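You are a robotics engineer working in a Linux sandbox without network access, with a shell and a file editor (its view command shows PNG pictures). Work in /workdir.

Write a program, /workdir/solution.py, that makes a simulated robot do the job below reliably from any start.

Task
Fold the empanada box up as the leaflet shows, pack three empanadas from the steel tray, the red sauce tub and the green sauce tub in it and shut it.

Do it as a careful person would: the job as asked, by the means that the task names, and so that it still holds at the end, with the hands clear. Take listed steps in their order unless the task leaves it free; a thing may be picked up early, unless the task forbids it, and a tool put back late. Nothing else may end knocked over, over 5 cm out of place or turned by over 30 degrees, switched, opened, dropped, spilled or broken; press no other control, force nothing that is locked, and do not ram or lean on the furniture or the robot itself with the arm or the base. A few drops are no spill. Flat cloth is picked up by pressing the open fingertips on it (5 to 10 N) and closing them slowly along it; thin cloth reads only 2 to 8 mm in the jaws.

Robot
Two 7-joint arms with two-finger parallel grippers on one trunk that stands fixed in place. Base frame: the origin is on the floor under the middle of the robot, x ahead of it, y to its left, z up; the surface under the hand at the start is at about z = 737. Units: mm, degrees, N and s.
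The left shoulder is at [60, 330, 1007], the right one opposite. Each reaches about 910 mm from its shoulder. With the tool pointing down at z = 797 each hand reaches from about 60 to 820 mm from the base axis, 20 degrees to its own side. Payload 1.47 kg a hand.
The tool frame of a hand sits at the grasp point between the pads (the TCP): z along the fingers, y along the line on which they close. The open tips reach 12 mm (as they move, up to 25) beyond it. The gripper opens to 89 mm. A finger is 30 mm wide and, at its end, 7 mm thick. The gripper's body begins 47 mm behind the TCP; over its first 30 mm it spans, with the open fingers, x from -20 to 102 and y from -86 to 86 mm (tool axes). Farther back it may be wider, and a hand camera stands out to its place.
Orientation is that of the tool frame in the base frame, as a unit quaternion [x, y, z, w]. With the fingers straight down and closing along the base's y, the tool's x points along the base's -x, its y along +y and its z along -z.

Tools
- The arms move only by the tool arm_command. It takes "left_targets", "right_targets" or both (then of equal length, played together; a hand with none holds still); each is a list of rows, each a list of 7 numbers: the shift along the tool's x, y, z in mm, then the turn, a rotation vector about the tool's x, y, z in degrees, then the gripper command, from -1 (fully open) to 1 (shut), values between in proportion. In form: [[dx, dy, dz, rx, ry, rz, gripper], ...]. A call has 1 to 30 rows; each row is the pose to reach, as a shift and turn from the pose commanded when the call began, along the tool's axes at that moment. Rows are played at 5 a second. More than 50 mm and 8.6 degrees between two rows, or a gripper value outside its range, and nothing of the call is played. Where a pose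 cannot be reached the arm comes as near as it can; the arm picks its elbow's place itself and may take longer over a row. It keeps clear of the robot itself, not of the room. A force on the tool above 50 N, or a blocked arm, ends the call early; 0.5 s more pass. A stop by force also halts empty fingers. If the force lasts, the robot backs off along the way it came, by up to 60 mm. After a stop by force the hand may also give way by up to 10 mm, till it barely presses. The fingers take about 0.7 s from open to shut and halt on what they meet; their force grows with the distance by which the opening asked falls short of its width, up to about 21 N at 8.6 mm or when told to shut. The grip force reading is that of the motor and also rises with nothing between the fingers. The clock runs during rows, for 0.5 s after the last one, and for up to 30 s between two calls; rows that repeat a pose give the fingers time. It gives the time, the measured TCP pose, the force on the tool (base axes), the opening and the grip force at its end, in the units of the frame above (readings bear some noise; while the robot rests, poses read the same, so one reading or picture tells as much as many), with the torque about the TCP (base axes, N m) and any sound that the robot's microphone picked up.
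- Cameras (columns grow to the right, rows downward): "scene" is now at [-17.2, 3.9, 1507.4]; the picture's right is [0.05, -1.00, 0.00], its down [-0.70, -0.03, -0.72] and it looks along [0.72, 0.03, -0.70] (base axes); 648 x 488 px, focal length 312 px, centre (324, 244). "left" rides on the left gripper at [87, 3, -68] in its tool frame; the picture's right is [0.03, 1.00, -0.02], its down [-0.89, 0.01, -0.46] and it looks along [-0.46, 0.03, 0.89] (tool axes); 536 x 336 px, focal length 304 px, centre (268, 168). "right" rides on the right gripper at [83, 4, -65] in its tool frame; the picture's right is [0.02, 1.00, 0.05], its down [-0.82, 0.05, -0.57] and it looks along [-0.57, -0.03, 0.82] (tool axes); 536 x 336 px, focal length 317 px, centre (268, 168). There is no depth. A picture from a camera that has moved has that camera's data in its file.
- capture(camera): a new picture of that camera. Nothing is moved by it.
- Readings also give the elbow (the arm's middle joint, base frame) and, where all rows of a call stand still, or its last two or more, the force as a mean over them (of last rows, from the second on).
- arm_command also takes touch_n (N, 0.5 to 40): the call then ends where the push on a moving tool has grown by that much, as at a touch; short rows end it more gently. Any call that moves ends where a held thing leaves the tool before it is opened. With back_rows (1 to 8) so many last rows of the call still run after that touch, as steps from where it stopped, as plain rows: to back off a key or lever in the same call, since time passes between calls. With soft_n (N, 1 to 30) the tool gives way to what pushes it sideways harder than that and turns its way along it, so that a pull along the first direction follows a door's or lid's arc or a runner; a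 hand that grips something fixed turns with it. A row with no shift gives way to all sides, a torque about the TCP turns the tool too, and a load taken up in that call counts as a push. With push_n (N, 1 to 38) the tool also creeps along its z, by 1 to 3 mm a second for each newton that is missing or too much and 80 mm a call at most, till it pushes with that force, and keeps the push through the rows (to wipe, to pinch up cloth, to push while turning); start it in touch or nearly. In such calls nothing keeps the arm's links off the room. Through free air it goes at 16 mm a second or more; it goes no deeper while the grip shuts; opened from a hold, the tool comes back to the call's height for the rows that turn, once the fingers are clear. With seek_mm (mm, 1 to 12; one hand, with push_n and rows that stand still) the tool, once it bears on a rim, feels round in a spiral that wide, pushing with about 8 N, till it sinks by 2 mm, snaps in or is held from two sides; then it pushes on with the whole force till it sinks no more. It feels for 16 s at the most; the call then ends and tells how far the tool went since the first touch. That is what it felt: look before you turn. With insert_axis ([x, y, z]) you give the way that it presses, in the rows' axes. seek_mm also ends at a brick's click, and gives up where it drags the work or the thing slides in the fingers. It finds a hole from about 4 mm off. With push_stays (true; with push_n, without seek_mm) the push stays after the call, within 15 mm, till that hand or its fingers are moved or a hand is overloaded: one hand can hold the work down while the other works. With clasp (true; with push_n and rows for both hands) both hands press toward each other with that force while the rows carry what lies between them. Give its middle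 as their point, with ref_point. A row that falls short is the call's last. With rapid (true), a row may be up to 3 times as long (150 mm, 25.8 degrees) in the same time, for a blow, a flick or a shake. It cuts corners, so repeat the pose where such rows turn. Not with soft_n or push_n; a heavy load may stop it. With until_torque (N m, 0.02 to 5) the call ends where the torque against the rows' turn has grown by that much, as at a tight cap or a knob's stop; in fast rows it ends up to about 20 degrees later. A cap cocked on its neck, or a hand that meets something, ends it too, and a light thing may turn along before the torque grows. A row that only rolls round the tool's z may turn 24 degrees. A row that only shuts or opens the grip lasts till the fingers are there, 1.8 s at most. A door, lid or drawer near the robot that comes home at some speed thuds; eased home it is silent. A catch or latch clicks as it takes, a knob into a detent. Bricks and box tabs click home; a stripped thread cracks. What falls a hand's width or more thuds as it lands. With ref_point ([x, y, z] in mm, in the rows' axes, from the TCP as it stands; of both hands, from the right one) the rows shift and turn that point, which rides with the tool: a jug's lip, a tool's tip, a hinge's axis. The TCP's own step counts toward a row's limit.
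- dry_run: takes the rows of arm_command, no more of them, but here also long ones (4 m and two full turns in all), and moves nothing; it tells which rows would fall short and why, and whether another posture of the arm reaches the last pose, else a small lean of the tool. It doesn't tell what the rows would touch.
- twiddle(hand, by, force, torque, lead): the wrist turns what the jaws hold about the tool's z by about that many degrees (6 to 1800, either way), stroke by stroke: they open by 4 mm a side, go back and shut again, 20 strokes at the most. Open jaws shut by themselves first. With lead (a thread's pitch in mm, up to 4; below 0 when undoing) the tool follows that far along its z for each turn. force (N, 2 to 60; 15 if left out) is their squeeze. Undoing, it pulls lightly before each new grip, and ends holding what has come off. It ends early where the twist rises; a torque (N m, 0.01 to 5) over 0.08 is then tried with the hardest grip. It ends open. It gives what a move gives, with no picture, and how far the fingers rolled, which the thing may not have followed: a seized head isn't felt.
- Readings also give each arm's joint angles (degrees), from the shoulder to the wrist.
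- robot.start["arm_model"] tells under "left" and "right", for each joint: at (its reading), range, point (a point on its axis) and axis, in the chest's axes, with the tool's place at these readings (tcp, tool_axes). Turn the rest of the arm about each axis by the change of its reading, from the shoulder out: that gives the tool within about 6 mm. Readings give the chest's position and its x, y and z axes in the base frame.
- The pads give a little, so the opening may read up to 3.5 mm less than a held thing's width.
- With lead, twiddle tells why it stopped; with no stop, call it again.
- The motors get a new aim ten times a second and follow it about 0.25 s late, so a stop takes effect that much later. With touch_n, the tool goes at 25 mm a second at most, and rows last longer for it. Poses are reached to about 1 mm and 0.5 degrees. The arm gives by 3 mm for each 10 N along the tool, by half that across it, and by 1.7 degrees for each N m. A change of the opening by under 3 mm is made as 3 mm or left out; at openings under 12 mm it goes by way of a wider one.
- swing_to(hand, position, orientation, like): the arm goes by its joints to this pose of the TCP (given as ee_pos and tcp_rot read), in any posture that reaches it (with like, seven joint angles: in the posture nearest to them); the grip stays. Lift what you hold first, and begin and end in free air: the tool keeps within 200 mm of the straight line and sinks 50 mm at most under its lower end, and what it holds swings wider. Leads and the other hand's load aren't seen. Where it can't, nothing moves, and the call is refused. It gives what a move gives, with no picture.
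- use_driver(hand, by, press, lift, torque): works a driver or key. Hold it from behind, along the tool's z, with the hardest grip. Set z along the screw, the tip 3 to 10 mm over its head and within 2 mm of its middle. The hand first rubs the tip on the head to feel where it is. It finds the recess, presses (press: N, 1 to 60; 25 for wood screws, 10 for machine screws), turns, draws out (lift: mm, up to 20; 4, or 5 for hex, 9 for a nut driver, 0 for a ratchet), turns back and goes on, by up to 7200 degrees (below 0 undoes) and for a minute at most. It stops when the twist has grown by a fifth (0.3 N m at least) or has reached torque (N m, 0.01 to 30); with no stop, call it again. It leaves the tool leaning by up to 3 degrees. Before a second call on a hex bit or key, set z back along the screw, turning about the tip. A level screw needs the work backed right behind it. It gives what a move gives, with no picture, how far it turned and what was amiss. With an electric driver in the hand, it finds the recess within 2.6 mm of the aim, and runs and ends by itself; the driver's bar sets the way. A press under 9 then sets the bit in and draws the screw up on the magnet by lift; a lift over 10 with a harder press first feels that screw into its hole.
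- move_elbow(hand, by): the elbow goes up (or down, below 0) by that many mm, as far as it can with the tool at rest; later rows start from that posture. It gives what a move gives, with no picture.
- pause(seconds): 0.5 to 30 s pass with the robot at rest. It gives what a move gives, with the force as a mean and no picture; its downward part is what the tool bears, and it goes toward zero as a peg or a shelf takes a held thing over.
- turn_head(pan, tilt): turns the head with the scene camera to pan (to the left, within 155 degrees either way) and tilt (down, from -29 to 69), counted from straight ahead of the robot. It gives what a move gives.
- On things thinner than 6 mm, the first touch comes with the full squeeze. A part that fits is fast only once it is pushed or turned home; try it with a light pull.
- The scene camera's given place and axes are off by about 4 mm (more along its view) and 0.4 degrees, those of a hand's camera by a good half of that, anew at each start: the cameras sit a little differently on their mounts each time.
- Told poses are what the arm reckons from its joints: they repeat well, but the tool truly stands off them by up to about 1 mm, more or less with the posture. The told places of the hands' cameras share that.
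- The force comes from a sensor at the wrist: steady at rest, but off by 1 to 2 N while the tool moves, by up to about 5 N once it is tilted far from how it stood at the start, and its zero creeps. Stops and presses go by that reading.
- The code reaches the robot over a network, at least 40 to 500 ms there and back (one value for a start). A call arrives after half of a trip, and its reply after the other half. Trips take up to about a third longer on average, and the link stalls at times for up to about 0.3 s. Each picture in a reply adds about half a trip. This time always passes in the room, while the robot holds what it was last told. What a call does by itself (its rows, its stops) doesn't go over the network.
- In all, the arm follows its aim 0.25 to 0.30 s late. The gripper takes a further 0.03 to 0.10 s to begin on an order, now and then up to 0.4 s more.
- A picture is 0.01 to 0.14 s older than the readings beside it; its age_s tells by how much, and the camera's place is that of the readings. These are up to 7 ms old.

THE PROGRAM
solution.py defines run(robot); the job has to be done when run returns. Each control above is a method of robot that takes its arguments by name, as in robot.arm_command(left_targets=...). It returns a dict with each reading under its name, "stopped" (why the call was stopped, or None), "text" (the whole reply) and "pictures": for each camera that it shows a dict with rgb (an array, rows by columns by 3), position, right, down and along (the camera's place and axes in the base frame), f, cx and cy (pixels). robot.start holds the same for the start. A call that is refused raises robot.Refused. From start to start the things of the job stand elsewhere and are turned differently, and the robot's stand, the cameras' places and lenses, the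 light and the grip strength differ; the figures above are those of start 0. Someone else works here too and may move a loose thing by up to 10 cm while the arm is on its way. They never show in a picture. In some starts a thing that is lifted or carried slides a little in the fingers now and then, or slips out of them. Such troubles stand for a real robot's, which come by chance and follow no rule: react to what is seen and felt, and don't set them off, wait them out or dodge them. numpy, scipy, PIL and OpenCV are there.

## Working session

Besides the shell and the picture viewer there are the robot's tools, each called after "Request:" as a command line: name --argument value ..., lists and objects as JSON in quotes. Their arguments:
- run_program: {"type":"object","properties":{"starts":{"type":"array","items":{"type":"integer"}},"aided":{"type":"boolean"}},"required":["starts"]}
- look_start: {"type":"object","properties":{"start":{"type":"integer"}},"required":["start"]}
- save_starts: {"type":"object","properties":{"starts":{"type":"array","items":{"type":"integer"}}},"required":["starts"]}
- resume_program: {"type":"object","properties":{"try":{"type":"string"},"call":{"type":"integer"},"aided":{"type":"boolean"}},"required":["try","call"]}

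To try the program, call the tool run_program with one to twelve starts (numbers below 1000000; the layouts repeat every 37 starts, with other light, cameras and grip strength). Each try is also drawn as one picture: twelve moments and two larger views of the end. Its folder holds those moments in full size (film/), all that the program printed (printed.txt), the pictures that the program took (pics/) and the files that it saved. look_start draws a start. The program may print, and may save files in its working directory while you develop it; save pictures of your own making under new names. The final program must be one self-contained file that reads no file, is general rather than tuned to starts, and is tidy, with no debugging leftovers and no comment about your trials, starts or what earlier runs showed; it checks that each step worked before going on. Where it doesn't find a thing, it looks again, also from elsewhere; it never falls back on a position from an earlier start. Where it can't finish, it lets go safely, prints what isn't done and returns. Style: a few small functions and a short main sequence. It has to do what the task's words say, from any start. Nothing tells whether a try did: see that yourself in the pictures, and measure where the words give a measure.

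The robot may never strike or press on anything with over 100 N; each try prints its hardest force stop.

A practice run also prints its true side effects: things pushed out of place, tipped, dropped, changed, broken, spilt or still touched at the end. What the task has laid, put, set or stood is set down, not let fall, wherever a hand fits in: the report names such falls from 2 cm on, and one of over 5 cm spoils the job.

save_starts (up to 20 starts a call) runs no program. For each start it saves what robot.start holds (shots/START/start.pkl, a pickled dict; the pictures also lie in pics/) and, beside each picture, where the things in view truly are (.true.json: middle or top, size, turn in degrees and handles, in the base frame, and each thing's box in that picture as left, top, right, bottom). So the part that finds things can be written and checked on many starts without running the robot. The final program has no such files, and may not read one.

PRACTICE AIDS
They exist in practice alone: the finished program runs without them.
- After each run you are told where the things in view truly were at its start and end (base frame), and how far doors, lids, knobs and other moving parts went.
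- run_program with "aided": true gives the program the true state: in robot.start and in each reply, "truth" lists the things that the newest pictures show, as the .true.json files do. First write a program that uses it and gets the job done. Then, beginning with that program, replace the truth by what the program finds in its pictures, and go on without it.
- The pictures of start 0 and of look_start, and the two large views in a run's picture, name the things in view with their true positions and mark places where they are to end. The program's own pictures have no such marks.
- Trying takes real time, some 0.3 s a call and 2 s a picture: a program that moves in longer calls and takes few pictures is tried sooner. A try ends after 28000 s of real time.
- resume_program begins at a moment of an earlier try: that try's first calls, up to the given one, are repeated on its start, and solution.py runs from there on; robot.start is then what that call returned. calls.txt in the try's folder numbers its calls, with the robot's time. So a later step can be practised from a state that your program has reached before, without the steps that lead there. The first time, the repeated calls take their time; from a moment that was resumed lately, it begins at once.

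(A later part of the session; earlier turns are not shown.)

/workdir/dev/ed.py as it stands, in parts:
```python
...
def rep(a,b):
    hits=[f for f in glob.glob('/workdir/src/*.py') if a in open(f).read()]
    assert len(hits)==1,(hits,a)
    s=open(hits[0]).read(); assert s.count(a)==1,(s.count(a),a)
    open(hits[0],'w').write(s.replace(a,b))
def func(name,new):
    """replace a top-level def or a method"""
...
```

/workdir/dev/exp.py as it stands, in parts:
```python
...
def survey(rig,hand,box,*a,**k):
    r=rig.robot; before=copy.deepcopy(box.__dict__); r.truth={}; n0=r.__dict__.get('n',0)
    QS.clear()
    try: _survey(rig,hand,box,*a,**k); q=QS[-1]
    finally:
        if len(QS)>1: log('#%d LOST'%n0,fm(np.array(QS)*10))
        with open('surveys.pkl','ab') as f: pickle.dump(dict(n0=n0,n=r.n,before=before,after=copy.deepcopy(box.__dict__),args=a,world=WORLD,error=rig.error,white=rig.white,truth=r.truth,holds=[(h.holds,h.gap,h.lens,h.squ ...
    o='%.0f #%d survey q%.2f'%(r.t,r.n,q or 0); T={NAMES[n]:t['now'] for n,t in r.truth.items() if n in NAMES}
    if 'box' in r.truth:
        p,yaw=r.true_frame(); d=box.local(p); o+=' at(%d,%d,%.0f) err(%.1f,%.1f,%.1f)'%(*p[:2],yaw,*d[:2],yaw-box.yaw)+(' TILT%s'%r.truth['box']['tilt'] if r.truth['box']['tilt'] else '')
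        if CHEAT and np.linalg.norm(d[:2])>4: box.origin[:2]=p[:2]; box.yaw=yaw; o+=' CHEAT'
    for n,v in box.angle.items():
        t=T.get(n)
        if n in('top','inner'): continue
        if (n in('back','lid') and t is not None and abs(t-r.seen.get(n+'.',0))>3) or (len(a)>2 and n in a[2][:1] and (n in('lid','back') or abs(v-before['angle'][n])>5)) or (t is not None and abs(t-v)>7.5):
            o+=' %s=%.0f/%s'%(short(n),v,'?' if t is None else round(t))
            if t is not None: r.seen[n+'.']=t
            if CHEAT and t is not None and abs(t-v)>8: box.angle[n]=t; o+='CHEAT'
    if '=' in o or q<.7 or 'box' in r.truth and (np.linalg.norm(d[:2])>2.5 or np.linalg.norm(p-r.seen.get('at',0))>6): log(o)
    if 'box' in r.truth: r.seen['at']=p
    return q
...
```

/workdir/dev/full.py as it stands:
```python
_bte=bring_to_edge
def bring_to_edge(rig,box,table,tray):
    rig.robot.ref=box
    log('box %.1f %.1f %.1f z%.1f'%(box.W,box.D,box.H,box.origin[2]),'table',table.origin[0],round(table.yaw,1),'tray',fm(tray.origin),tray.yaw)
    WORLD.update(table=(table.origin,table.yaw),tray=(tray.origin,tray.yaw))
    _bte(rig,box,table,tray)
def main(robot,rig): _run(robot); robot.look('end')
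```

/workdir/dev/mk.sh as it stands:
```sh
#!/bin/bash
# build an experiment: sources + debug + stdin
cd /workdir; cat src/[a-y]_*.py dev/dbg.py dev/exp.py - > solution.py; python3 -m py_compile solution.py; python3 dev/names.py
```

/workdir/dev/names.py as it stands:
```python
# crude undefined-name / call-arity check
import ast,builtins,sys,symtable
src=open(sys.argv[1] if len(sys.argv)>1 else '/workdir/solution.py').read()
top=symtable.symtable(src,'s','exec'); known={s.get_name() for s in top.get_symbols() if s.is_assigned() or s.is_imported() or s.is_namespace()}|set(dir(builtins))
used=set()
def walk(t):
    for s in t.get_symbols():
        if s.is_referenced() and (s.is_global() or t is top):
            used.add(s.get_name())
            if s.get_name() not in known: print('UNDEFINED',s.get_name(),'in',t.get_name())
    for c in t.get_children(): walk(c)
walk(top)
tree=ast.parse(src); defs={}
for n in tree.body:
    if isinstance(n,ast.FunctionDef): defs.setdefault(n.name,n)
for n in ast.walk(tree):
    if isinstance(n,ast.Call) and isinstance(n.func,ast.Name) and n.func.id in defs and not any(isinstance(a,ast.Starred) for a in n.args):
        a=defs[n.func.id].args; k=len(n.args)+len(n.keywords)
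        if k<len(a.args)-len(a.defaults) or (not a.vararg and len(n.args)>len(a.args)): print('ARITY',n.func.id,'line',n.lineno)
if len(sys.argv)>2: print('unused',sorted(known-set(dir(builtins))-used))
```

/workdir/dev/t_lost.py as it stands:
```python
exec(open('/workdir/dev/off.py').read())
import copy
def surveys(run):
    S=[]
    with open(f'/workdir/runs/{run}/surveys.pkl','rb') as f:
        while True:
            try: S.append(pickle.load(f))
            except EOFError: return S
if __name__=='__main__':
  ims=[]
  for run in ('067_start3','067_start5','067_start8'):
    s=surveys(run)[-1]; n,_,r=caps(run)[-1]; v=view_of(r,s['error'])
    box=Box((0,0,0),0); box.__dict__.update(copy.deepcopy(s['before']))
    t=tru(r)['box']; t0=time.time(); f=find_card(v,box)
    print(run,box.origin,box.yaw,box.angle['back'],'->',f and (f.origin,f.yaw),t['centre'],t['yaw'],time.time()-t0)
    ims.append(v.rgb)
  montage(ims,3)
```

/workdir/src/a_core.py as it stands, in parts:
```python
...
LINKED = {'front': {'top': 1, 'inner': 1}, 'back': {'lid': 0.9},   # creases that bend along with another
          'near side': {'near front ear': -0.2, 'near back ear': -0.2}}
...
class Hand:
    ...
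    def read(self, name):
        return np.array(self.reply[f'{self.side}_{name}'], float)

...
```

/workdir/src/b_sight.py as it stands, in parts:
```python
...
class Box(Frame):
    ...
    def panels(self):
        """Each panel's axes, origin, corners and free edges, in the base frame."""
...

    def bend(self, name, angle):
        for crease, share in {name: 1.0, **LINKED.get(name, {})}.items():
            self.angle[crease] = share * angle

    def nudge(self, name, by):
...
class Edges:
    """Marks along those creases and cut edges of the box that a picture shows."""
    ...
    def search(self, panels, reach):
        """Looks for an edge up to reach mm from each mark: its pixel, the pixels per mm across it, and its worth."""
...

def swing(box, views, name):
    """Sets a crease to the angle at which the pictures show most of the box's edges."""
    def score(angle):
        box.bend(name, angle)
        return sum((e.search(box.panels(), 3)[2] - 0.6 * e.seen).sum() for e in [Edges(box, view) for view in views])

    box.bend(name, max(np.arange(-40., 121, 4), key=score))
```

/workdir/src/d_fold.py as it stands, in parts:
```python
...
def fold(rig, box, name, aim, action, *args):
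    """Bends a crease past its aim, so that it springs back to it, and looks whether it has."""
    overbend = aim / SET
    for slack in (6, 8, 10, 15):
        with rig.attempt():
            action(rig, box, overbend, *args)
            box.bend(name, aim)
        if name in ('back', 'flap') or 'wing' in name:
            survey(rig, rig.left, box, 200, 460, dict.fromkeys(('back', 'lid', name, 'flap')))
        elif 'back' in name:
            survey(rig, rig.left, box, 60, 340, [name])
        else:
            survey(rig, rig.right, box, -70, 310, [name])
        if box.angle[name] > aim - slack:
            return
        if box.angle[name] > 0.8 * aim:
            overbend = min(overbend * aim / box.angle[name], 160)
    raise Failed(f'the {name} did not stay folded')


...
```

```bash
cd /workdir && cat src/e_pack.py src/f_main.py
```

```text
# ---------------------------------------------------------------- packing

def food_under(rig, hand, spot, height):
    """The empanadas and tubs that the hand's camera sees from above a spot."""
    with suppress(Failed):
        hand.hover(spot, height)
    view, white = rig.view(hand.side), rig.white[hand.side]
    return [*find_empanadas(view, spot, white), *find_tubs(view, spot, white)]


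def is_inside(box, item):
    return (abs(box.local(item.origin)[:2]) < vec(box.W, box.D) / 2 - 15).all()


def food_in_box(rig, hand, box):
    return [item for item in food_under(rig, hand, box.world(vec(20, 15, CARD)), 328) if is_inside(box, item)]


def finger_room(item, others, box, tray):
    """The free way beyond an item's two gripping faces, toward its -y and its +y."""
    rims = [other.rim() for other in others if not is_among(other, [item])] + [border(box.panels()['base'][2])]
    if item.kind == 'empanada':
        rims.append(border(tray.world(0.8 * TRAY_CORNERS)))
    x, y, _ = item.local(np.vstack(rims)).T
    return [max((way * y)[(abs(x) < 19) & (way * y > 0)].min(initial=80) - item.width / 2, 0) for way in (-1, 1)]


def choose(rig, hand, box, tray, kind):
    """The item of a kind outside the box that is easiest to grip, and its neighbours."""
    middle = tray.origin * vec(1, 1, 0) + (box.origin[2] + 4) * Z
    for offset in ((0, 0), (0, 150), (130, 0), (-130, 0), (0, -150)):
        items = [item for item in food_under(rig, hand, middle + vec(*offset, 0), 350) if not is_inside(box, item)]
        wanted = [item for item in items if item.kind == kind]
        if wanted:
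            return max(wanted, key=lambda item: sum(finger_room(item, items, box, tray))), items
    raise Failed(f'no {kind} was found')


def look_closely(rig, hand, rough, others):
    """The item and its neighbours as they lie now."""
    close = food_under(rig, hand, rough.origin, 220)
    for item in close:
        if item.kind == rough.kind and is_among(item, [rough]):
            return item, close + [other for other in others if not is_among(other, close)]
    raise Failed(f'the {rough.kind} is no longer where it was seen')


def berth(box, item, packed):
    """Where an item is to lie: empanadas along the sides and the back, tubs in the room between them."""
    w, d, r = box.W / 2, box.D / 2, item.width / 2
    if item.kind == 'empanada':
        x, y = w - 16 - r, 17 + item.length / 2 - d
        spots = [Frame(box.world(p), box.yaw + yaw) for p, yaw in
                 ((vec(x, y, CARD), 90), (vec(-x, y, CARD), -90), (vec(0, d - 11 - r, CARD), 180))]
        return max(spots, key=lambda spot: min([60] + [distance(spot, other) for other in packed]))
    spots = box.world([(x, y, CARD) for x in np.linspace(r + 30 - w, w - r - 30, 25)
                       for y in np.linspace(r + 18 - d, d - r - 7, 35)])
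    free = np.min([[-cv2.pointPolygonTest(other.rim()[:, :2].astype(np.float32), spot[:2], True) - r + 3
                    for spot in spots] for other in packed], 0)
    if item.kind != FOOD[-1]:
        apart = np.linalg.norm(spots[:, None] - spots, axis=2) - 2 * r
        free = np.minimum(free, np.minimum(apart, free).max(1))
    return Frame(spots[free.argmax()], box.yaw + 90)


def best_grip(hand, item, others, goal, box, tray):
    """The tool's axes in the item's frame and the fingers' room; a tub's frame is turned to suit."""
    ways = []
    for item.yaw in [item.yaw] if item.kind == 'empanada' else range(0, 360, 15):
        room = finger_room(item, others, box, tray)
        for R in (upright(X), upright(-X)):
            roll = max(abs(hand.wrist_roll(*frame.pose(0, R)[:2])) for frame in (item, goal))
            ways.append((min(*room, 25) - roll / 20, item.yaw, R, room))
    _, item.yaw, R, room = max(ways, key=lambda way: way[0])
    return R, room


def surround(hand, item, R, room):
    """Lowers the open jaws round an item; an empanada is first eased away from its neighbour."""
    tight = 1 if room[1] < room[0] else -1

    def jaws(near, far, z):
        """Pads this far beyond the item's tight and roomy faces, tips this high."""
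        return item.pose(vec(0, tight * (near - far) / 2, z), R, item.width + near + far)

    way, draw = [jaws(6, 6, 40), jaws(6, 6, 15)], 0
    if item.kind == 'empanada':
        draw = max(min(18 - min(room), max(room) - 19), 0)
        first = np.clip((min(room) - 7) / 2, 0, 4)
        second = max(min(first, min(room) - 8), -draw / 2)
        easing = [(-3 - draw, 13), (second, 13), (second, 8), (-1 - draw, 7)] if min(room) < 18 else []
        way = [jaws(near, draw + 4, z) for near, z in ((first, 40), (first, 16), *easing, (3.5 - draw, 7))]
    hand.travel(way[0], item.origin[2] + 100)
    for p, axes, gap in way[1:]:
        if hand.move((p, axes, gap), step=2.5, touch_n=3 if gap == hand.gap else 6):
            raise Failed(f'a finger did not get down beside the {item.kind}')
    if item.kind == 'empanada':
        hand.touch_down(12, 2.5)
        hand.shift(2 * Z)
    item.origin = item.world(-tight * draw * Y)


def squeeze(hand, item):
    """Closes the jaws a little more each time, until they hold the item gently."""
    for gap in item.width - np.arange(4, 13, 1.4):
        hand.shift(0, gap + 4.5)
        hand.move((hand.p, hand.R, gap), (hand.p, hand.R, gap))
        if hand.read('grip_force') > 2.5 and hand.opening() > gap + 1:
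            hand.holds = item.kind
            return
    raise Failed(f'the {item.kind} was not between the fingers')


def set_down(hand, box, waypoint):
    """Carries the item over the walls and lowers it; lets go only if it got all the way down."""
    p, R, gap = waypoint
    above = p + (box.H + 8) * Z
    hand.travel((above, R, gap), above[2])
    for _ in range(2):
        hand.touch_down(hand.p[2] - p[2] + 8, 2)
        if hand.p[2] < p[2] + 14:
            hand.release(6, 60)
            return True
        hand.shift(6 * Z)
    return False


def bring_over(hand, item, others, goal, box, tray):
    """Lays an item in its berth; an empanada rim first, so that the knuckles lean away from the wall."""
    R, room = best_grip(hand, item, others, goal, box, tray)
    surround(hand, item, R, room)
    squeeze(hand, item)
    grip = item.local(hand.p), R, hand.gap, 0 * Z
    hand.shift(35 * Z, step=9)
    if not set_down(hand, box, goal.pitched(-15 * (item.kind == 'empanada'), item.width / 2).pose(*grip)):
        set_down(hand, box, item.pose(*grip))
        raise Failed(f'the {item.kind} did not get down into the box')


def pack(rig, box, tray):
    """Brings over what the box still lacks; what has slipped into it is picked up and laid properly."""
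    hand = rig.left if rig.right.stretch(box.origin) > max(700, rig.left.stretch(tray.origin) + 70) else rig.right
    filled = []
    for _ in range(3 * len(FOOD) + 1):
        survey(rig, hand, box, 15, 330)
        inside = food_in_box(rig, hand, box)
        packed = [item for item in inside if is_among(item, [Frame(box.world(p), 0) for p in filled])]
        stray = [item for item in inside if item not in packed]
        lacking = [kind for kind in FOOD if [item.kind for item in packed].count(kind) < FOOD.count(kind)]
        if not lacking:
            return
        with rig.attempt():
            rough, others = (stray[0], inside) if stray else choose(rig, hand, box, tray, lacking[0])
            item, others = look_closely(rig, hand, rough, others)
            goal = berth(box, item, packed)
            bring_over(hand, item, others, goal, box, tray)
            filled.append(box.local(goal.origin))
    raise Failed(f'the box still lacks: {", ".join(sorted(set(lacking)))}')


# ---------------------------------------------------------------- shutting

def block_front(right, box):
    """Sets the shut fingers before the front wall, so that the box cannot slide."""
    stop = box.pose(vec(0, -box.D / 2 - 2, box.H - 12), upright(X, 55, -Y), 0, tip(0, 0, -7))
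    right.travel((stop[0] - 25 * box.axes[:, 1], *stop[1:]), box.origin[2] + 130)
    right.move(stop, step=8)


def shut_lid(rig, box):
    """The left hand stands the back wall up and lowers the lid; the right hand tucks the flap in."""
    (left, right), lid, flap = rig.hands, box.D - 6, box.H - 6

    def cup(height, inset):
        """One finger holds the lid's edge at this height over the walls, the other bends the flap."""
        angle = np.degrees(np.arccos(height / lid))
        edge = on_lid(box, angle, lid)
        down = np.sqrt(max((flap - 14) ** 2 - (edge[1] + box.D / 2 - inset) ** 2, 0))
        return span(box, vec(0, inset - box.D / 2, max(edge[2] - down, box.H + 11)), on_lid(box, angle, lid - 28))

    for hand in rig.hands:
        hand.park()
    block_front(right, box)
    left.travel(behind(box, 19, box.H + lid + 30), box.origin[2] + 300)
    stand_back_up(left, box, box.H + lid)
    left.move(*[straddle(box, angle) for angle in range(30, 73, 3)])
    right.shift(-50 * box.axes[:, 1])
    right.travel(cup(flap + 35, -22), box.origin[2] + box.H + 130)
    right.move(*[cup(*at) for at in ((flap + 12, -14), (flap + 12, -8), (flap + 12, 2), (flap + 12, 16), (flap, 15),
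                                     (flap - 15, 11), (15, 6), (10, -15), (-1, -15))], step=5, turn=4)
    right.dwell()
    right.shift(50 * Z, step=8)
    left.release(0)
    left.park()


def shut(rig, box):
    """Shuts the lid until it stays down and hides the food."""
    for _ in range(3):
        with rig.attempt():
            shut_lid(rig, box)
            box.angle.update(back=88.0, lid=92.0, flap=88.0)
        survey(rig, rig.right, box, -40, 330, ('lid',))
        if 84 < box.angle['lid'] < 104 and not food_in_box(rig, rig.right, box):
            return
    raise Failed('the lid did not stay down')


# ---------------------------------------------------------------- the job

def run(robot):
    rig, undone = Rig(robot), 'folded, packed or shut'
    try:
        box, scene = measure_blank(rig)
        table = find_table_edge(scene, box)
        tray = look_for_tray(rig, scene, box, table)
        bring_to_edge(rig, box, table, tray)
        fold_walls(rig, box)
        fold_lid(rig, box, table, tray)
        undone = 'packed or shut'
        pack(rig, box, tray)
        undone = 'shut'
        shut(rig, box)
    except Failed as trouble:
        print(f'The box is not {undone}: {trouble}.')
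    rig.let_go()
```

```bash
cd /workdir && sed -i 's/n in a\[2\]\[:1\]/n in list(a[2])[:1]/' dev/exp.py && dev/mk.sh < dev/full.py && cat dev/brief.sh dev/last.sh
```

```text
#!/bin/bash
/workdir/dev/last.sh $1 | grep -v 'survey q0.[89].*)$' | grep -v '^box ' | sed -e 's/ err([^)]*)//' -e 's/.*runs\///' -e 's/ \(fw\|iw\|lbe\|ls\|rs\|rbe\|wt\|rfe\|lfe\)=\(8[5-9]\|9[0-6]\)//g' -e 's/; the commanded.*//' | grep -v 'fe=9[0-9]/8[0-9]$' | cut -c1-${2:-170}
#!/bin/bash
for d in $(ls -d /workdir/runs/*/ | sort -V | tail -${1:-1}); do echo $d; cat $d/log.txt; done
```

Request:
run_program --starts '[37,39,40,42,43,47]' --aided true

```text
start 37: the program ran to its end; ended at 917 s after 476 calls; force stops 0; side effects: none; picture: runs/075_start37/film.png
truly, at the start (base frame, mm): empanada box middle [548.0, 227.0, 738.0], turned -10.0 degrees; empanada middle [579.0, -161.0, 755.0], turned -111.0 degrees; empanada box inside top [548.0, 228.0, 739.0], turned -10.0 degrees; empanada middle [715.0, -198.0, 755.0], turned -110.0 degrees; empanada middle [636.0, -212.0, 755.0], turned -120.0 degrees; sauce tub middle [495.0, -203.0, 755.0], turned -88.0 degrees; sauce tub middle [521.0, -99.0, 755.0], turned -156.0 degrees; steel tray middle [615.0, -180.0, 743.0], turned -104.0 degrees; empanada box left front ear middle [396.0, 128.0, 738.0], turned to -0.0 degrees (shut 90.0, open 0.0); empanada box front wall middle [527.0, 104.0, 738.0], turned to -0.0 degrees (shut 90.0, open 0.0); empanada box left side middle [416.0, 249.0, 738.0], turned to 0.0 degrees (shut 90.0, open 0.0); empanada box wall top middle [522.0, 74.0, 738.0], turned to -0.0 degrees (shut 90.0, open 0.0); empanada box inner wall middle [516.0, 45.0, 738.0], turned to -0.0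 degrees (shut 90.0, open 0.0); empanada box left back ear middle [437.0, 370.0, 738.0], turned to 0.0 degrees (shut 90.0, open 0.0); empanada box right front ear middle [658.0, 83.0, 738.0], turned to -0.0 degrees (shut 90.0, open 0.0); empanada box back wall middle [569.0, 349.0, 738.0], turned to -0.0 degrees (shut 90.0, open 0.0)
truly, at the end (base frame, mm): empanada box middle [469.0, 94.0, 738.0], turned 12.0 degrees; empanada middle [530.0, 86.0, 753.0], turned 101.0 degrees; empanada box inside top [469.0, 95.0, 739.0], turned 12.0 degrees; sauce tub middle [461.0, 92.0, 753.0], turned -54.0 degrees
truly, parts that move: empanada box left front ear turns from 90 (shut) to 0 (open) degrees: -0 at the start, -41.1 to 148 on the way, 89.6 at the end; empanada box front wall turns from 90 (shut) to 0 (open) degrees: -0 at the start, -9 to 90.5 on the way, 89.5 at the end; empanada box left side turns from 90 (shut) to 0 (open) degrees: 0 at the start, 0 to 153.2 on the way, 90 at the end; empanada box wall top turns from 90 (shut) to 0 (open) degrees: -0 at the start, -3.4 to 97.7 on the way, 86.8 at the end; empanada box inner wall turns from 90 (shut) to 0 (open) degrees: -0 at the start, -2.7 to 104.3 on the way, 92.4 at the end; empanada box left back ear turns from 90 (shut) to 0 (open) degrees: 0 at the start, -41.2 to 151.4 on the way, 89.5 at the end; empanada box right front ear turns from 90 (shut) to 0 (open) degrees: -0 at the start, -4.8 to 147.2 on the way, 89.6 at the end; empanada box back wall turns from 90 (shut) to 0 (open) degrees: -0 at the start, -4.2 to 90.4 on the way, 87.9 at the end

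start 39: the program ran to its end; ended at 949 s after 468 calls; force stops 0; side effects: none; picture: runs/075_start39/film.png
truly, at the start (base frame, mm): empanada box middle [558.0, 212.0, 731.0], turned 21.0 degrees; empanada middle [563.0, -126.0, 748.0], turned 109.0 degrees; empanada box inside top [558.0, 213.0, 732.0], turned 21.0 degrees; empanada middle [628.0, -108.0, 748.0], turned -67.0 degrees; empanada middle [507.0, -171.0, 748.0], turned 137.0 degrees; sauce tub middle [457.0, -228.0, 750.0], turned -146.0 degrees; sauce tub middle [433.0, -132.0, 750.0], turned 95.0 degrees; steel tray middle [535.0, -134.0, 737.0], turned -67.0 degrees; empanada box left side middle [441.0, 167.0, 731.0], turned to 0.0 degrees (shut 90.0, open 0.0); empanada box left back ear middle [397.0, 282.0, 731.0], turned to 0.0 degrees (shut 90.0, open 0.0); empanada box left front ear middle [485.0, 54.0, 731.0], turned to -0.0 degrees (shut 90.0, open 0.0); empanada box back wall middle [513.0, 329.0, 731.0], turned to -0.0 degrees (shut 90.0, open 0.0); empanada box front wall middle [604.0, 95.0, 731.0], turned to -0.0 degrees (shut 90.0, open 0.0); empanada box left lid wing middle [359.0, 405.0, 731.0], turned to 0.0 degrees (shut 90.0, open 0.0); empanada box wall top middle [615.0, 65.0, 731.0], turned to -0.0 degrees (shut 90.0, open 0.0); empanada box lid middle [469.0, 443.0, 731.0], turned to 0.0 degrees (shut 90.0, open 0.0)
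truly, at the end (base frame, mm): empanada box middle [433.0, 116.0, 731.0], turned 11.0 degrees; empanada box inside top [433.0, 117.0, 732.0], turned 11.0 degrees; empanada middle [384.0, 82.0, 746.0], turned -80.0 degrees
truly, parts that move: empanada box left side turns from 90 (shut) to 0 (open) degrees: 0 at the start, 0 to 152.4 on the way, 90.2 at the end; empanada box left back ear turns from 90 (shut) to 0 (open) degrees: 0 at the start, -37 to 151.4 on the way, 89.5 at the end; empanada box left front ear turns from 90 (shut) to 0 (open) degrees: -0 at the start, -37.3 to 146.3 on the way, 89.6 at the end; empanada box back wall turns from 90 (shut) to 0 (open) degrees: -0 at the start, -4.4 to 90.4 on the way, 88 at the end; empanada box front wall turns from 90 (shut) to 0 (open) degrees: -0 at the start, -10.3 to 90.4 on the way, 89.6 at the end; empanada box left lid wing turns from 90 (shut) to 0 (open) degrees: 0 at the start, 0 to 153.9 on the way, 91.1 at the end; empanada box wall top turns from 90 (shut) to 0 (open) degrees: -0 at the start, -3.2 to 87.7 on the way, 86.1 at the end; empanada box lid turns from 90 (shut) to 0 (open) degrees: 0 at the start, -2.9 to 92.9 on the way, 92.9 at the end

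start 40: the program ran to its end; ended at 1076 s after 477 calls; force stops 0; side effects: none; picture: runs/075_start40/film.png
truly, at the start (base frame, mm): empanada box middle [612.0, 233.0, 735.0], turned -7.0 degrees; empanada middle [523.0, -111.0, 753.0], turned -6.0 degrees; empanada box inside top [612.0, 235.0, 736.0], turned -7.0 degrees; empanada middle [506.0, -247.0, 753.0], turned 175.0 degrees; empanada middle [529.0, -177.0, 753.0], turned -175.0 degrees; sauce tub middle [587.0, -59.0, 753.0], turned -43.0 degrees; sauce tub middle [502.0, -42.0, 753.0], turned 96.0 degrees; empanada box left front ear middle [453.0, 125.0, 735.0], turned to -0.0 degrees (shut 90.0, open 0.0); empanada box left side middle [469.0, 252.0, 735.0], turned to 0.0 degrees (shut 90.0, open 0.0); empanada box front wall middle [596.0, 108.0, 735.0], turned to -0.0 degrees (shut 90.0, open 0.0); empanada box wall top middle [592.0, 77.0, 735.0], turned to -0.0 degrees (shut 90.0, open 0.0); empanada box inner wall middle [588.0, 47.0, 735.0], turned to -0.0 degrees (shut 90.0, open 0.0); steel tray middle [522.0, -155.0, 739.0], turned 172.0 degrees; empanada box left back ear middle [486.0, 376.0, 735.0], turned to 0.0 degrees (shut 90.0, open 0.0); empanada box back wall middle [628.0, 359.0, 735.0], turned to -0.0 degrees (shut 90.0, open 0.0); empanada box right front ear middle [738.0, 88.0, 735.0], turned to -0.0 degrees (shut 90.0, open 0.0)
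truly, at the end (base frame, mm): empanada box middle [537.0, 148.0, 735.0], turned -1.0 degrees; empanada box inside top [537.0, 149.0, 736.0], turned -1.0 degrees; sauce tub middle [520.0, 150.0, 752.0], turned 47.0 degrees; sauce tub middle [541.0, 92.0, 752.0], turned -175.0 degrees
truly, parts that move: empanada box left front ear turns from 90 (shut) to 0 (open) degrees: -0 at the start, -35.5 to 147.4 on the way, 89.6 at the end; empanada box left side turns from 90 (shut) to 0 (open) degrees: 0 at the start, 0 to 152 on the way, 90.4 at the end; empanada box front wall turns from 90 (shut) to 0 (open) degrees: -0 at the start, -10.8 to 90.5 on the way, 89.5 at the end; empanada box wall top turns from 90 (shut) to 0 (open) degrees: -0 at the start, -3.7 to 92.8 on the way, 85.8 at the end; empanada box inner wall turns from 90 (shut) to 0 (open) degrees: -0 at the start, -3 to 105.8 on the way, 93.4 at the end; empanada box left back ear turns from 90 (shut) to 0 (open) degrees: 0 at the start, -35.6 to 149.7 on the way, 89.5 at the end; empanada box back wall turns from 90 (shut) to 0 (open) degrees: -0 at the start, -0.8 to 90.4 on the way, 87.9 at the end; empanada box right front ear turns from 90 (shut) to 0 (open) degrees: -0 at the start, -3.6 to 147.9 on the way, 89.6 at the end

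start 42: the program ran to its end; ended at 1062 s after 495 calls; force stops 0; side effects: none; picture: runs/075_start42/film.png
truly, at the start (base frame, mm): empanada box middle [426.0, 419.0, 734.0], turned -11.0 degrees; empanada middle [517.0, -15.0, 753.0], turned -134.0 degrees; empanada box inside top [426.0, 420.0, 735.0], turned -11.0 degrees; empanada middle [467.0, 32.0, 753.0], turned -128.0 degrees; empanada middle [568.0, -61.0, 753.0], turned -127.0 degrees; sauce tub middle [419.0, 91.0, 753.0], turned 116.0 degrees; sauce tub middle [383.0, 29.0, 753.0], turned -111.0 degrees; steel tray middle [494.0, 5.0, 739.0], turned -130.0 degrees; empanada box back wall middle [448.0, 529.0, 734.0], turned to -0.0 degrees (shut 90.0, open 0.0); empanada box left side middle [288.0, 447.0, 734.0], turned to 0.0 degrees (shut 90.0, open 0.0); empanada box right side middle [563.0, 391.0, 734.0], turned to 0.0 degrees (shut 90.0, open 0.0); empanada box right back ear middle [585.0, 501.0, 734.0], turned to 0.0 degrees (shut 90.0, open 0.0); empanada box front wall middle [403.0, 308.0, 734.0], turned to -0.0 degrees (shut 90.0, open 0.0); empanada box lid middle [470.0, 636.0, 734.0], turned to 0.0 degrees (shut 90.0, open 0.0); empanada box wall top middle [398.0, 282.0, 734.0], turned to -0.0 degrees (shut 90.0, open 0.0); empanada box left lid wing middle [342.0, 666.0, 734.0], turned to 0.0 degrees (shut 90.0, open 0.0)
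truly, at the end (base frame, mm): empanada box middle [362.0, 297.0, 734.0], turned 12.0 degrees; empanada box inside top [362.0, 298.0, 735.0], turned 12.0 degrees; empanada box right back ear middle [432.0, 399.0, 758.0], turned to 89.5 degrees (shut 90.0, open 0.0); empanada box back wall middle [344.0, 384.0, 758.0], turned to 87.6 degrees (shut 90.0, open 0.0); empanada box lid middle [361.0, 302.0, 782.0], turned to 92.9 degrees (shut 90.0, open 0.0); empanada box left back ear middle [257.0, 363.0, 758.0], turned to 89.5 degrees (shut 90.0, open 0.0); empanada box right lid wing middle [472.0, 322.0, 763.0], turned to 88.0 degrees (shut 90.0, open 0.0); empanada box right side middle [475.0, 320.0, 758.0], turned to 90.0 degrees (shut 90.0, open 0.0)
truly, parts that move: empanada box back wall turns from 90 (shut) to 0 (open) degrees: -0 at the start, -1 to 90.5 on the way, 87.6 at the end; empanada box left side turns from 90 (shut) to 0 (open) degrees: 0 at the start, 0 to 149.9 on the way, 90.1 at the end; empanada box right side turns from 90 (shut) to 0 (open) degrees: 0 at the start, 0 to 144.2 on the way, 90 at the end; empanada box right back ear turns from 90 (shut) to 0 (open) degrees: 0 at the start, -3.2 to 154 on the way, 89.5 at the end; empanada box front wall turns from 90 (shut) to 0 (open) degrees: -0 at the start, -11.1 to 90.5 on the way, 89.4 at the end; empanada box lid turns from 90 (shut) to 0 (open) degrees: 0 at the start, -1.7 to 92.9 on the way, 92.9 at the end; empanada box wall top turns from 90 (shut) to 0 (open) degrees: -0 at the start, -4.9 to 101.8 on the way, 87.1 at the end; empanada box left lid wing turns from 90 (shut) to 0 (open) degrees: 0 at the start, -0.1 to 145.4 on the way, 88 at the end

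start 43: the program ran to its end; ended at 735 s after 324 calls; force stops 1, the hardest at 50 N; side effects: none; picture: runs/075_start43/film.png
truly, at the start (base frame, mm): empanada box middle [473.0, 263.0, 733.0], turned 13.0 degrees; empanada middle [487.0, -74.0, 751.0], turned 122.0 degrees; empanada box inside top [473.0, 264.0, 734.0], turned 13.0 degrees; empanada middle [357.0, -136.0, 751.0], turned 144.0 degrees; empanada middle [427.0, -103.0, 751.0], turned 119.0 degrees; sauce tub middle [519.0, 8.0, 751.0], turned 111.0 degrees; sauce tub middle [552.0, -45.0, 751.0], turned 115.0 degrees; empanada box back wall middle [446.0, 377.0, 733.0], turned to -0.0 degrees (shut 90.0, open 0.0); empanada box right back ear middle [583.0, 408.0, 733.0], turned to 0.0 degrees (shut 90.0, open 0.0); empanada box right side middle [610.0, 295.0, 733.0], turned to 0.0 degrees (shut 90.0, open 0.0); empanada box left back ear middle [310.0, 344.0, 733.0], turned to 0.0 degrees (shut 90.0, open 0.0); empanada box left side middle [337.0, 231.0, 733.0], turned to 0.0 degrees (shut 90.0, open 0.0); empanada box lid middle [420.0, 487.0, 733.0], turned to 0.0 degrees (shut 90.0, open 0.0); steel tray middle [452.0, -87.0, 738.0], turned 123.0 degrees; empanada box front wall middle [500.0, 149.0, 733.0], turned to -0.0 degrees (shut 90.0, open 0.0); empanada box right lid wing middle [547.0, 521.0, 733.0], turned to 0.0 degrees (shut 90.0, open 0.0)
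truly, at the end (base frame, mm): empanada box middle [377.0, 214.0, 733.0], turned 2.0 degrees; empanada middle [487.0, -74.0, 751.0], turned 122.0 degrees; empanada box inside top [377.0, 215.0, 734.0], turned 2.0 degrees; empanada middle [357.0, -136.0, 751.0], turned 144.0 degrees; empanada middle [427.0, -103.0, 751.0], turned 119.0 degrees; sauce tub middle [519.0, 8.0, 751.0], turned 111.0 degrees; sauce tub middle [552.0, -45.0, 751.0], turned 115.0 degrees; empanada box lid flap middle [371.0, 420.0, 946.0], turned to -30.7 degrees (shut 90.0, open 0.0); empanada box lid middle [372.0, 374.0, 849.0], turned to 31.5 degrees (shut 90.0, open 0.0); empanada box right lid wing middle [482.0, 357.0, 860.0], turned to 90.3 degrees (shut 90.0, open 0.0); empanada box left lid wing middle [264.0, 351.0, 860.0], turned to 89.2 degrees (shut 90.0, open 0.0); empanada box back wall middle [374.0, 325.0, 750.0], turned to 39.5 degrees (shut 90.0, open 0.0); empanada box right back ear middle [458.0, 304.0, 760.0], turned to 89.7 degrees (shut 90.0, open 0.0)
truly, parts that move: empanada box back wall turns from 90 (shut) to 0 (open) degrees: -0 at the start, -3.6 to 90.5 on the way, 39.5 at the end; empanada box right back ear turns from 90 (shut) to 0 (open) degrees: 0 at the start, -1.5 to 151.7 on the way, 89.7 at the end; empanada box right side turns from 90 (shut) to 0 (open) degrees: 0 at the start, 0 to 143.9 on the way, 90.1 at the end; empanada box left back ear turns from 90 (shut) to 0 (open) degrees: 0 at the start, -27.7 to 151.1 on the way, 89.1 at the end; empanada box left side turns from 90 (shut) to 0 (open) degrees: 0 at the start, 0 to 150.1 on the way, 90.5 at the end; empanada box lid turns from 90 (shut) to 0 (open) degrees: 0 at the start, -2.2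 to 63.6 on the way, 31.5 at the end; empanada box front wall turns from 90 (shut) to 0 (open) degrees: -0 at the start, -8.6 to 90.5 on the way, 89.5 at the end; empanada box right lid wing turns from 90 (shut) to 0 (open) degrees: 0 at the start, -0.1 to 152.3 on the way, 90.3 at the end

start 47: the program ran to its end; ended at 1020 s after 538 calls; force stops 0; side effects: none; picture: runs/075_start47/film.png
truly, at the start (base frame, mm): empanada box middle [554.0, 119.0, 736.0], turned 35.0 degrees; empanada middle [544.0, -217.0, 755.0], turned 22.0 degrees; empanada box inside top [554.0, 120.0, 737.0], turned 35.0 degrees; empanada middle [570.0, -280.0, 754.0], turned 11.0 degrees; empanada middle [520.0, -154.0, 755.0], turned 3.0 degrees; sauce tub middle [601.0, -355.0, 755.0], turned 22.0 degrees; sauce tub middle [513.0, -369.0, 755.0], turned -97.0 degrees; empanada box left back ear middle [367.0, 134.0, 736.0], turned to 0.0 degrees (shut 90.0, open 0.0); empanada box left side middle [435.0, 36.0, 736.0], turned to 0.1 degrees (shut 90.0, open 0.0); empanada box back wall middle [485.0, 219.0, 736.0], turned to 0.0 degrees (shut 90.0, open 0.0); steel tray middle [557.0, -247.0, 742.0], turned 8.0 degrees; empanada box left lid wing middle [303.0, 240.0, 735.0], turned to -0.0 degrees (shut 90.0, open 0.0); empanada box left front ear middle [505.0, -64.0, 736.0], turned to -0.0 degrees (shut 90.0, open 0.0); empanada box lid middle [418.0, 315.0, 736.0], turned to -0.0 degrees (shut 90.0, open 0.0); empanada box front wall middle [624.0, 19.0, 736.0], turned to -0.0 degrees (shut 90.0, open 0.0); empanada box wall top middle [642.0, -6.0, 736.0], turned to -0.0 degrees (shut 90.0, open 0.0)
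truly, at the end (base frame, mm): empanada box middle [498.0, 80.0, 735.0], turned -9.0 degrees; empanada box inside top [498.0, 81.0, 736.0], turned -9.0 degrees
truly, parts that move: empanada box left back ear turns from 90 (shut) to 0 (open) degrees: 0 at the start, -38.2 to 151.2 on the way, 89.5 at the end; empanada box left side turns from 90 (shut) to 0 (open) degrees: 0.1 at the start, 0.1 to 152.7 on the way, 90.3 at the end; empanada box back wall turns from 90 (shut) to 0 (open) degrees: 0 at the start, -1 to 90.4 on the way, 88 at the end; empanada box left lid wing turns from 90 (shut) to 0 (open) degrees: -0 at the start, -0 to 151.3 on the way, 89.4 at the end; empanada box left front ear turns from 90 (shut) to 0 (open) degrees: -0 at the start, -38.3 to 145.5 on the way, 89.6 at the end; empanada box lid turns from 90 (shut) to 0 (open) degrees: -0 at the start, -2.4 to 92.6 on the way, 92.6 at the end; empanada box front wall turns from 90 (shut) to 0 (open) degrees: -0 at the start, -9.7 to 90.4 on the way, 89.5 at the end; empanada box wall top turns from 90 (shut) to 0 (open) degrees: -0 at the start, -2.9 to 96.9 on the way, 86.3 at the end
```

```bash
cd /workdir; dev/brief.sh 6 220
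```

```text
075_start37/
455 #208 survey q0.93 at(522,144,0) back=41/39 lid=30/31
505 #232 survey q0.95 at(470,91,12) back=39/?
545 #248 survey q0.94 at(470,91,12) back=39/?
591 #269 survey q0.92 at(470,91,12) back=38/36
902 #464 survey q0.94 at(469,94,12) back=89/88 lid=89/92 nw=81/90
917 #476 look end bw=88 box(469,94,738)y12 t0 llw=90 l=92 lf=88 rlw=88
pinches 2.0 2.0 2.0 6.4 6.8 6.8 2.0 2.0 2.0 2.0 3N (1) 4N (1) 3N (1) 10N (4) 8N (0)
075_start39/
453 #195 survey q0.91 at(507,156,-1) back=40/?
505 #219 survey q0.93 at(443,115,5) back=38/?
545 #235 survey q0.93 at(443,115,5) back=39/?
593 #256 survey q0.94 at(442,115,5) back=40/38
633 #278 survey q0.88 at(434,114,11) lid=27/29
932 #456 survey q0.97 at(433,116,11) back=90/88 lid=88/93
949 #468 look end bw=88 box(433,116,731)y11 t0 llw=91 l=93 lf=87 rlw=90
pinches 2.0 2.0 2.0 6.3 6.9 6.9 2.0 2.0 2.0 2.0 6.3 5N (1) 5N (1) 4N (0) 10N (0) 7N (-0)
075_start40/
112 #49 survey q1.00 at(565,236,-13)
519 #208 survey q0.91 at(548,142,5) back=41/?
567 #227 survey q0.91 at(547,144,5) back=37/?
612 #243 survey q0.87 at(547,144,5) back=37/?
666 #264 survey q0.89 at(547,144,5) back=38/37
713 #286 survey q0.86 at(537,144,-1) lid=29/30
1053 #465 survey q0.99 at(537,148,-1) back=90/88 lid=87/93
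1075 #477 look end bw=88 box(537,148,735)y-1 t0 llw=89 l=93 lf=87 rlw=91
pinches 1.9 1.9 1.9 6.3 6.7 6.7 1.9 1.9 1.9 1.9 6.7 4N (1) 4N (0) 5N (0) 10N (0) 10N (-0)
075_start42/
330 #144 r 0.1,-76.5,40.3 F 1.0,-0.0,-1.6 g23 row 8 (right hand): the held thing left the tool
351 #154 survey q0.83 at(362,382,8) front=95/90
506 #210 survey q0.93 at(376,327,0) back=39/45 lid=41/34
560 #234 survey q0.93 at(371,298,5) back=41/41
603 #250 survey q0.94 at(371,298,5) back=43/42
655 #271 survey q0.95 at(373,297,6) back=41/42
733 #316 r 46.3,-276.4,26.3 F -0.2,0.5,0.3 g54 row 2 (right hand): the held thing left the tool
1040 #482 survey q0.91 at(362,297,12) back=90/88 lid=87/93
1062 #495 look end bw=88 box(362,297,734)y12 t0 llw=88 l=93 lf=87 rlw=88
pinches 2.0 2.0 2.0 6.3 6.3 6.3 2.0 2.0 2.0 2.0 6.3 3N (0) 3N (1) 4N (0) 6N (-0) 6N (-0)
075_start43/
483 #208 survey q0.91 at(419,211,-11) back=44/?
#209 SHORT right carry>hold_front>hold>travel aim [404. 128. 847.] off [-6. -8.  2.] 30.0 J [ 86.  51. -65. 103. -93. -60. 175.] wrist 578
PRINT the right hand could not go on: it fell short.
#216 SHORT right __exit__>attempt>let_go>park aim [ 388. -559. 1117.] off [   3.  643. -200.] 39.0 J [ 95.  55. -84. 108. -91. -75. 176.] wrist 536
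510 #221 survey q0.92 at(419,212,-11) back=44/42 lid=31/33
565 #245 survey q0.90 at(378,211,1) back=41/?
605 #261 survey q0.72 at(378,211,1) back=113/? flap=20/-31
#265 SHORT left fold>fold_wing>approach>travel aim [252. 148. 612.] off [  0.  -0. 416.] 0.0 J [-86. -45. 151. 114. -38. 143. 111.] wrist 696
PRINT the left hand could not go on: it fell short.
#270 SHORT left __exit__>attempt>let_go>park aim [ 388.  559. 1117.] off [-131. -401.  -59.] 128.0 J [-85. -38. 150. 117. -41. 144. 110.] wrist 536
638 #277 survey q0.77 at(378,211,1) back=109/40 lid=114/32 flap=19/-31 nw=59/89
661 #284 l -128.4,-63.0,194.7 F 1.1,0.1,-1.6 g56 row 7 (left hand): the force on the tool passed its limit at 50  the left wrist leant on something, up to 22 N bw=40 box(377,213,733)y2 t0 llw=89 l=32 lf=-31 rlw=90
PRINT the left hand could not go on: stopped in row 7 (left hand): the force on t
666 #288 l -127.7,-65.6,194.0 F 1.0,-0.2,-1.7 g66 row 2 (left hand): the arm was blocked
#289 SHORT left __exit__>attempt>let_go>park aim [ 380.  535. 1113.] off [-126. -384.  -55.] 120.0 J [-84. -39. 149. 115. -40. 144. 109.] wrist 502
680 #296 survey q0.77 at(377,213,2) back=109/40 lid=115/32 flap=16/-31 nw=59/89
#303 SHORT left fold>fold_wing>approach>travel aim [253. 149. 615.] off [  1.  -1. 415.] 0.0 J [-86. -45. 150. 114. -37. 143. 111.] wrist 693
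PRINT the left hand could not go on: it fell short.
#308 SHORT left __exit__>attempt>let_go>park aim [ 388.  559. 1117.] off [-131. -403.  -60.] 127.0 J [-84. -39. 148. 116. -40. 143. 109.] wrist 536
721 #315 survey q0.76 at(377,214,2) back=110/40 lid=114/32 flap=19/-31 nw=59/89
PRINT The box is not folded, packed or shut: the near wing did not stay folded.
735 #324 look end box(377,214,733)y2 t0
pinches 2.0 2.0 2.0 6.4 6.9 6.9 2.0 2.0 6.9 6.4
075_start47/
#4 SHORT right run>measure_blank>look_for_blank>park aim [ 390. -539. 1109.] off [ 10. 110. -46.] 74.0 J [ 124. -104.  -23.  113.  -70.  156. -175.] wrist 523
478 #219 survey q0.89 at(513,106,-3) back=41/41 lid=32/32
528 #243 survey q0.89 at(507,77,-3) back=37/?
568 #259 survey q0.90 at(507,77,-3) back=38/?
615 #280 survey q0.92 at(507,78,-3) back=36/38
PRINT the red tub was not between the fingers.
1005 #526 survey q0.97 at(498,80,-9) back=91/88 lid=87/93
1020 #538 look end bw=88 box(498,80,735)y-9 t0 llw=89 l=93 lf=87 rlw=91
pinches 2.0 2.0 2.0 6.2 6.6 6.2 2.0 2.0 2.0 2.0 6.6 4N (-0) 4N (0) 4N (1) 6N (-1) 6N (0)
```

```bash
cd /workdir; cat dev/sv.py; cat dev/t_lid.py; python3 dev/sv.py 075_start43 245 261
```

```text
# sv.py RUN n1 n2 ... : overlays of the surveys ending at these calls
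exec(open('/workdir/dev/t_lost.py').read().split("if __name__")[0])
def load(run,n):
    s=[x for x in surveys(run) if x['n']<=n][-1]; C=[c for c in caps(run) if c[0]<=s['n']][-2:]
    def B(k):
        b=Box((0,0,0),0); b.__dict__.update(copy.deepcopy(s[k])); return b
    return s,views_of(C,s['error']),B('before'),B('after')
if __name__=='__main__':
    ims=[]
    for a in sys.argv[1:]:
        if 'start' in a: run=a; continue
        s,V,b0,b1=load(run,int(a)); ims+=[cv2.resize(draw(b1,v,3 if v.name=='scene' else 1.5),(804,504)) for v in V]
    montage(ims,2)
exec(open('/workdir/dev/t_food.py').read())
for run in sys.argv[1:]:
  o=[]; t0=time.time()
  for s in surveys(run):
    if s['args'][1:2]==(460,) and len(s['args'])>2 and s['n']<380:
        s,V,b0,b1=load(run,s['n']); b0.origin,b0.yaw=b1.origin,b1.yaw; q=refit(b0,V,dict.fromkeys(('back','lid',*s['args'][2],'flap')))
        a=b0.angle; T=s['truth']
        o.append('%.2f '%q+' '.join('%.0f/%s'%(a[n],round(T[t]['now']) if t in T else '?') for n,t in(('back','back wall'),('lid','lid'),('flap','lid flap'))))
  print(run[-2:],' | '.join(o),round(time.time()-t0))
```

View /workdir/pics/a.png

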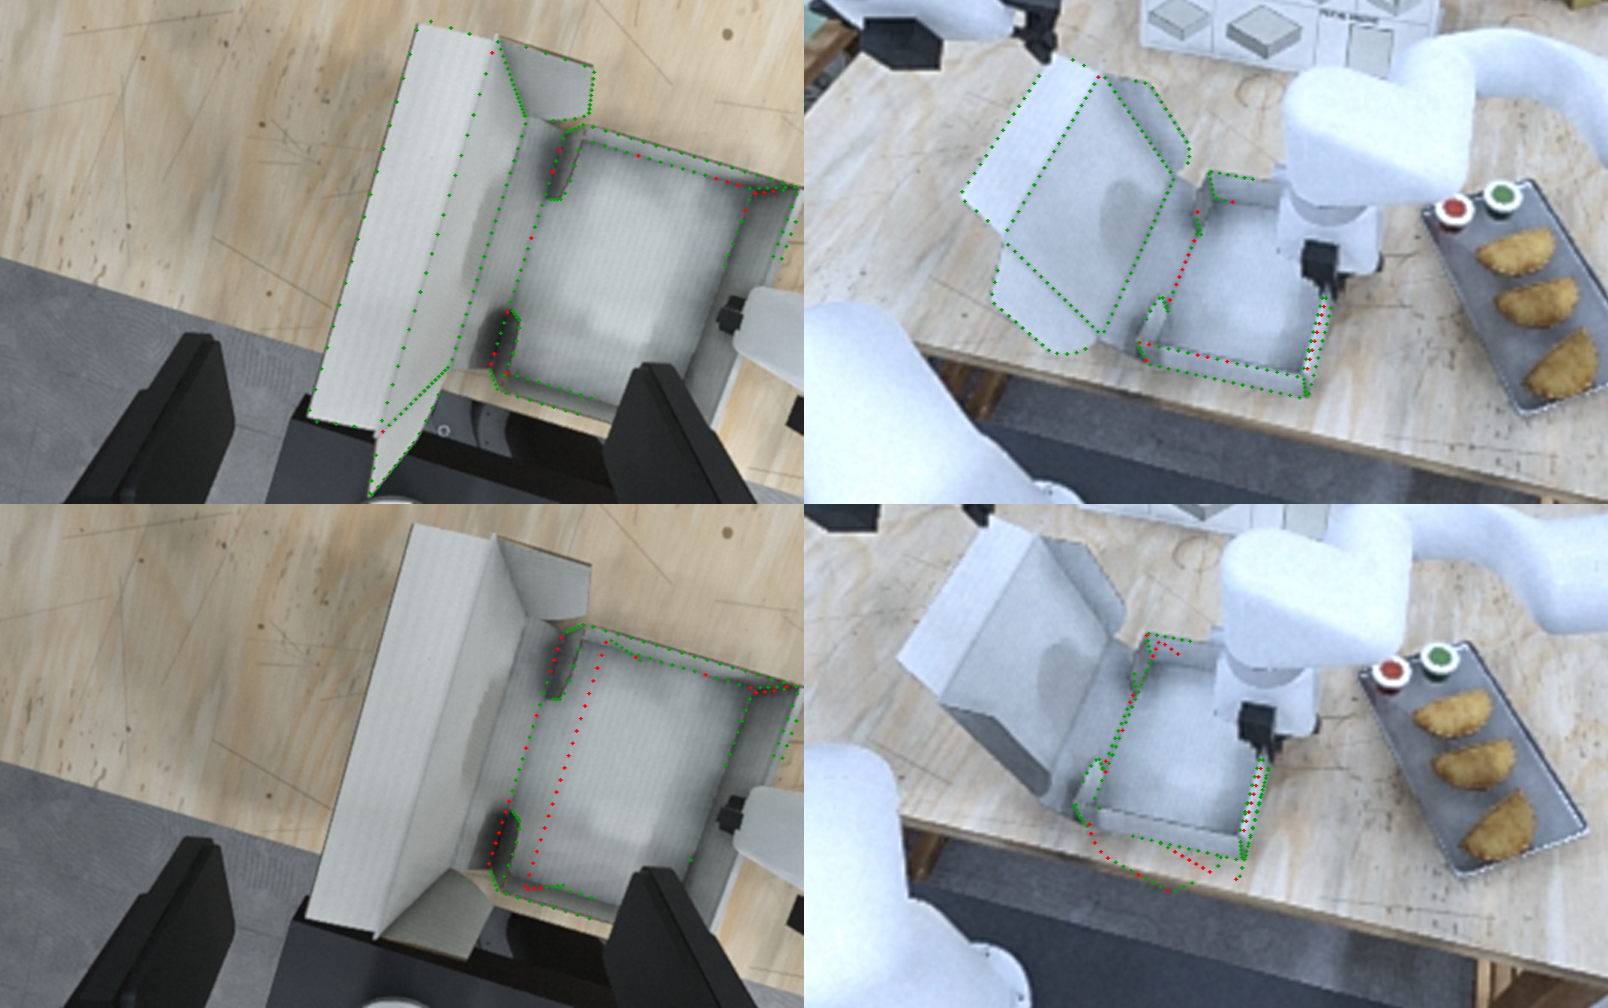

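```bash
cd /workdir && cat dev/ed.py && cat > /tmp/e.py <<'EOF'
exec(open('dev/ed.py').read())
rep('''    def bend(self, name, angle):
        for crease, share in {name: 1.0, **LINKED.get(name, {})}.items():
            self.angle[crease] = share * angle
''','''    def bent(self, name, angle):
        """The angles of all creases once this one is bent."""
        return {**self.angle, name: angle, **{other: share * angle for other, share in LINKED.get(name, {}).items()}}
''')
func('swing','''def swing(box, views, name):
    """Sets a crease to the angle at which the pictures show most of the box's edges."""
    def score(angles):
        box.angle = angles
        return sum((e.search(box.panels(), 3)[2] - 0.6 * e.seen).sum() for e in [Edges(box, view) for view in views])

    sweep = {'back': (0, 60, 1), 'lid': (0, 100, 2)}.get(name, (-40, 121, 4))
    box.angle = max([box.angle] + [box.bent(name, float(angle)) for angle in range(*sweep)], key=score)
''')
rep("            box.bend(name, aim)\n","            box.angle = box.bent(name, aim)\n")
EOF
python3 /tmp/e.py; grep -n "\.bend(" src/*.py dev/*.py; sed -i "s/dict.fromkeys(('back','lid',\*s\['args'\]\[2\],'flap'))/dict.fromkeys(('back','lid',*s['args'][2],'flap'))/" dev/t_lid.py; python3 dev/t_lid.py 075_start43 075_start37 075_start39 075_start40 075_start42 075_start47
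```

```text
import glob
def rep(a,b):
    hits=[f for f in glob.glob('/workdir/src/*.py') if a in open(f).read()]
    assert len(hits)==1,(hits,a)
    s=open(hits[0]).read(); assert s.count(a)==1,(s.count(a),a)
    open(hits[0],'w').write(s.replace(a,b))
def func(name,new):
    """replace a top-level def or a method"""
    import re
    for f in glob.glob('/workdir/src/*.py'):
        s=open(f).read(); m=re.search(r'^( *)def %s\('%name,s,re.M)
        if m:
            ind=len(m[1]); e=re.search(r'\n\n* {0,%d}\S'%ind,s[m.start():])
            end=m.start()+e.start() if e else len(s.rstrip('\n'))
            open(f,'w').write(s[:m.start()]+new.strip('\n')+s[end:]); return
    raise KeyError(name)
43 0.90 44/? 32/? 0/0 | 0.90 41/? 32/? -30/-30 | 0.91 41/? 31/? -30/-31 | 0.90 42/40 31/32 -30/-31 | 0.89 41/40 30/32 -30/-31 | 0.90 41/40 30/32 -31/-31 25
37 0.94 41/39 30/31 2/1 | 0.95 39/? 28/? -30/-30 | 0.94 39/? 28/? -31/-31 | 0.92 38/36 30/? 57/55 15
39 0.91 40/? 30/? 0/1 | 0.93 38/? 29/? -31/-31 | 0.93 39/? 29/? -32/-31 | 0.94 40/38 28/? 55/56 15
40 0.91 41/? 30/? 0/1 | 0.91 37/? 31/? -32/-31 | 0.87 37/? 30/? -33/-31 | 0.89 38/37 31/? 54/56 16
42 0.93 39/45 41/34 0/-1 | 0.93 41/41 33/? -28/-28 | 0.94 43/42 32/? -30/-29 | 0.95 41/42 34/? 54/56 16
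47 0.86 42/41 31/32 1/1 | 0.89 37/? 34/? -31/-30 | 0.90 38/? 33/? -32/-31 | 0.91 36/38 35/? 53/55 16
```

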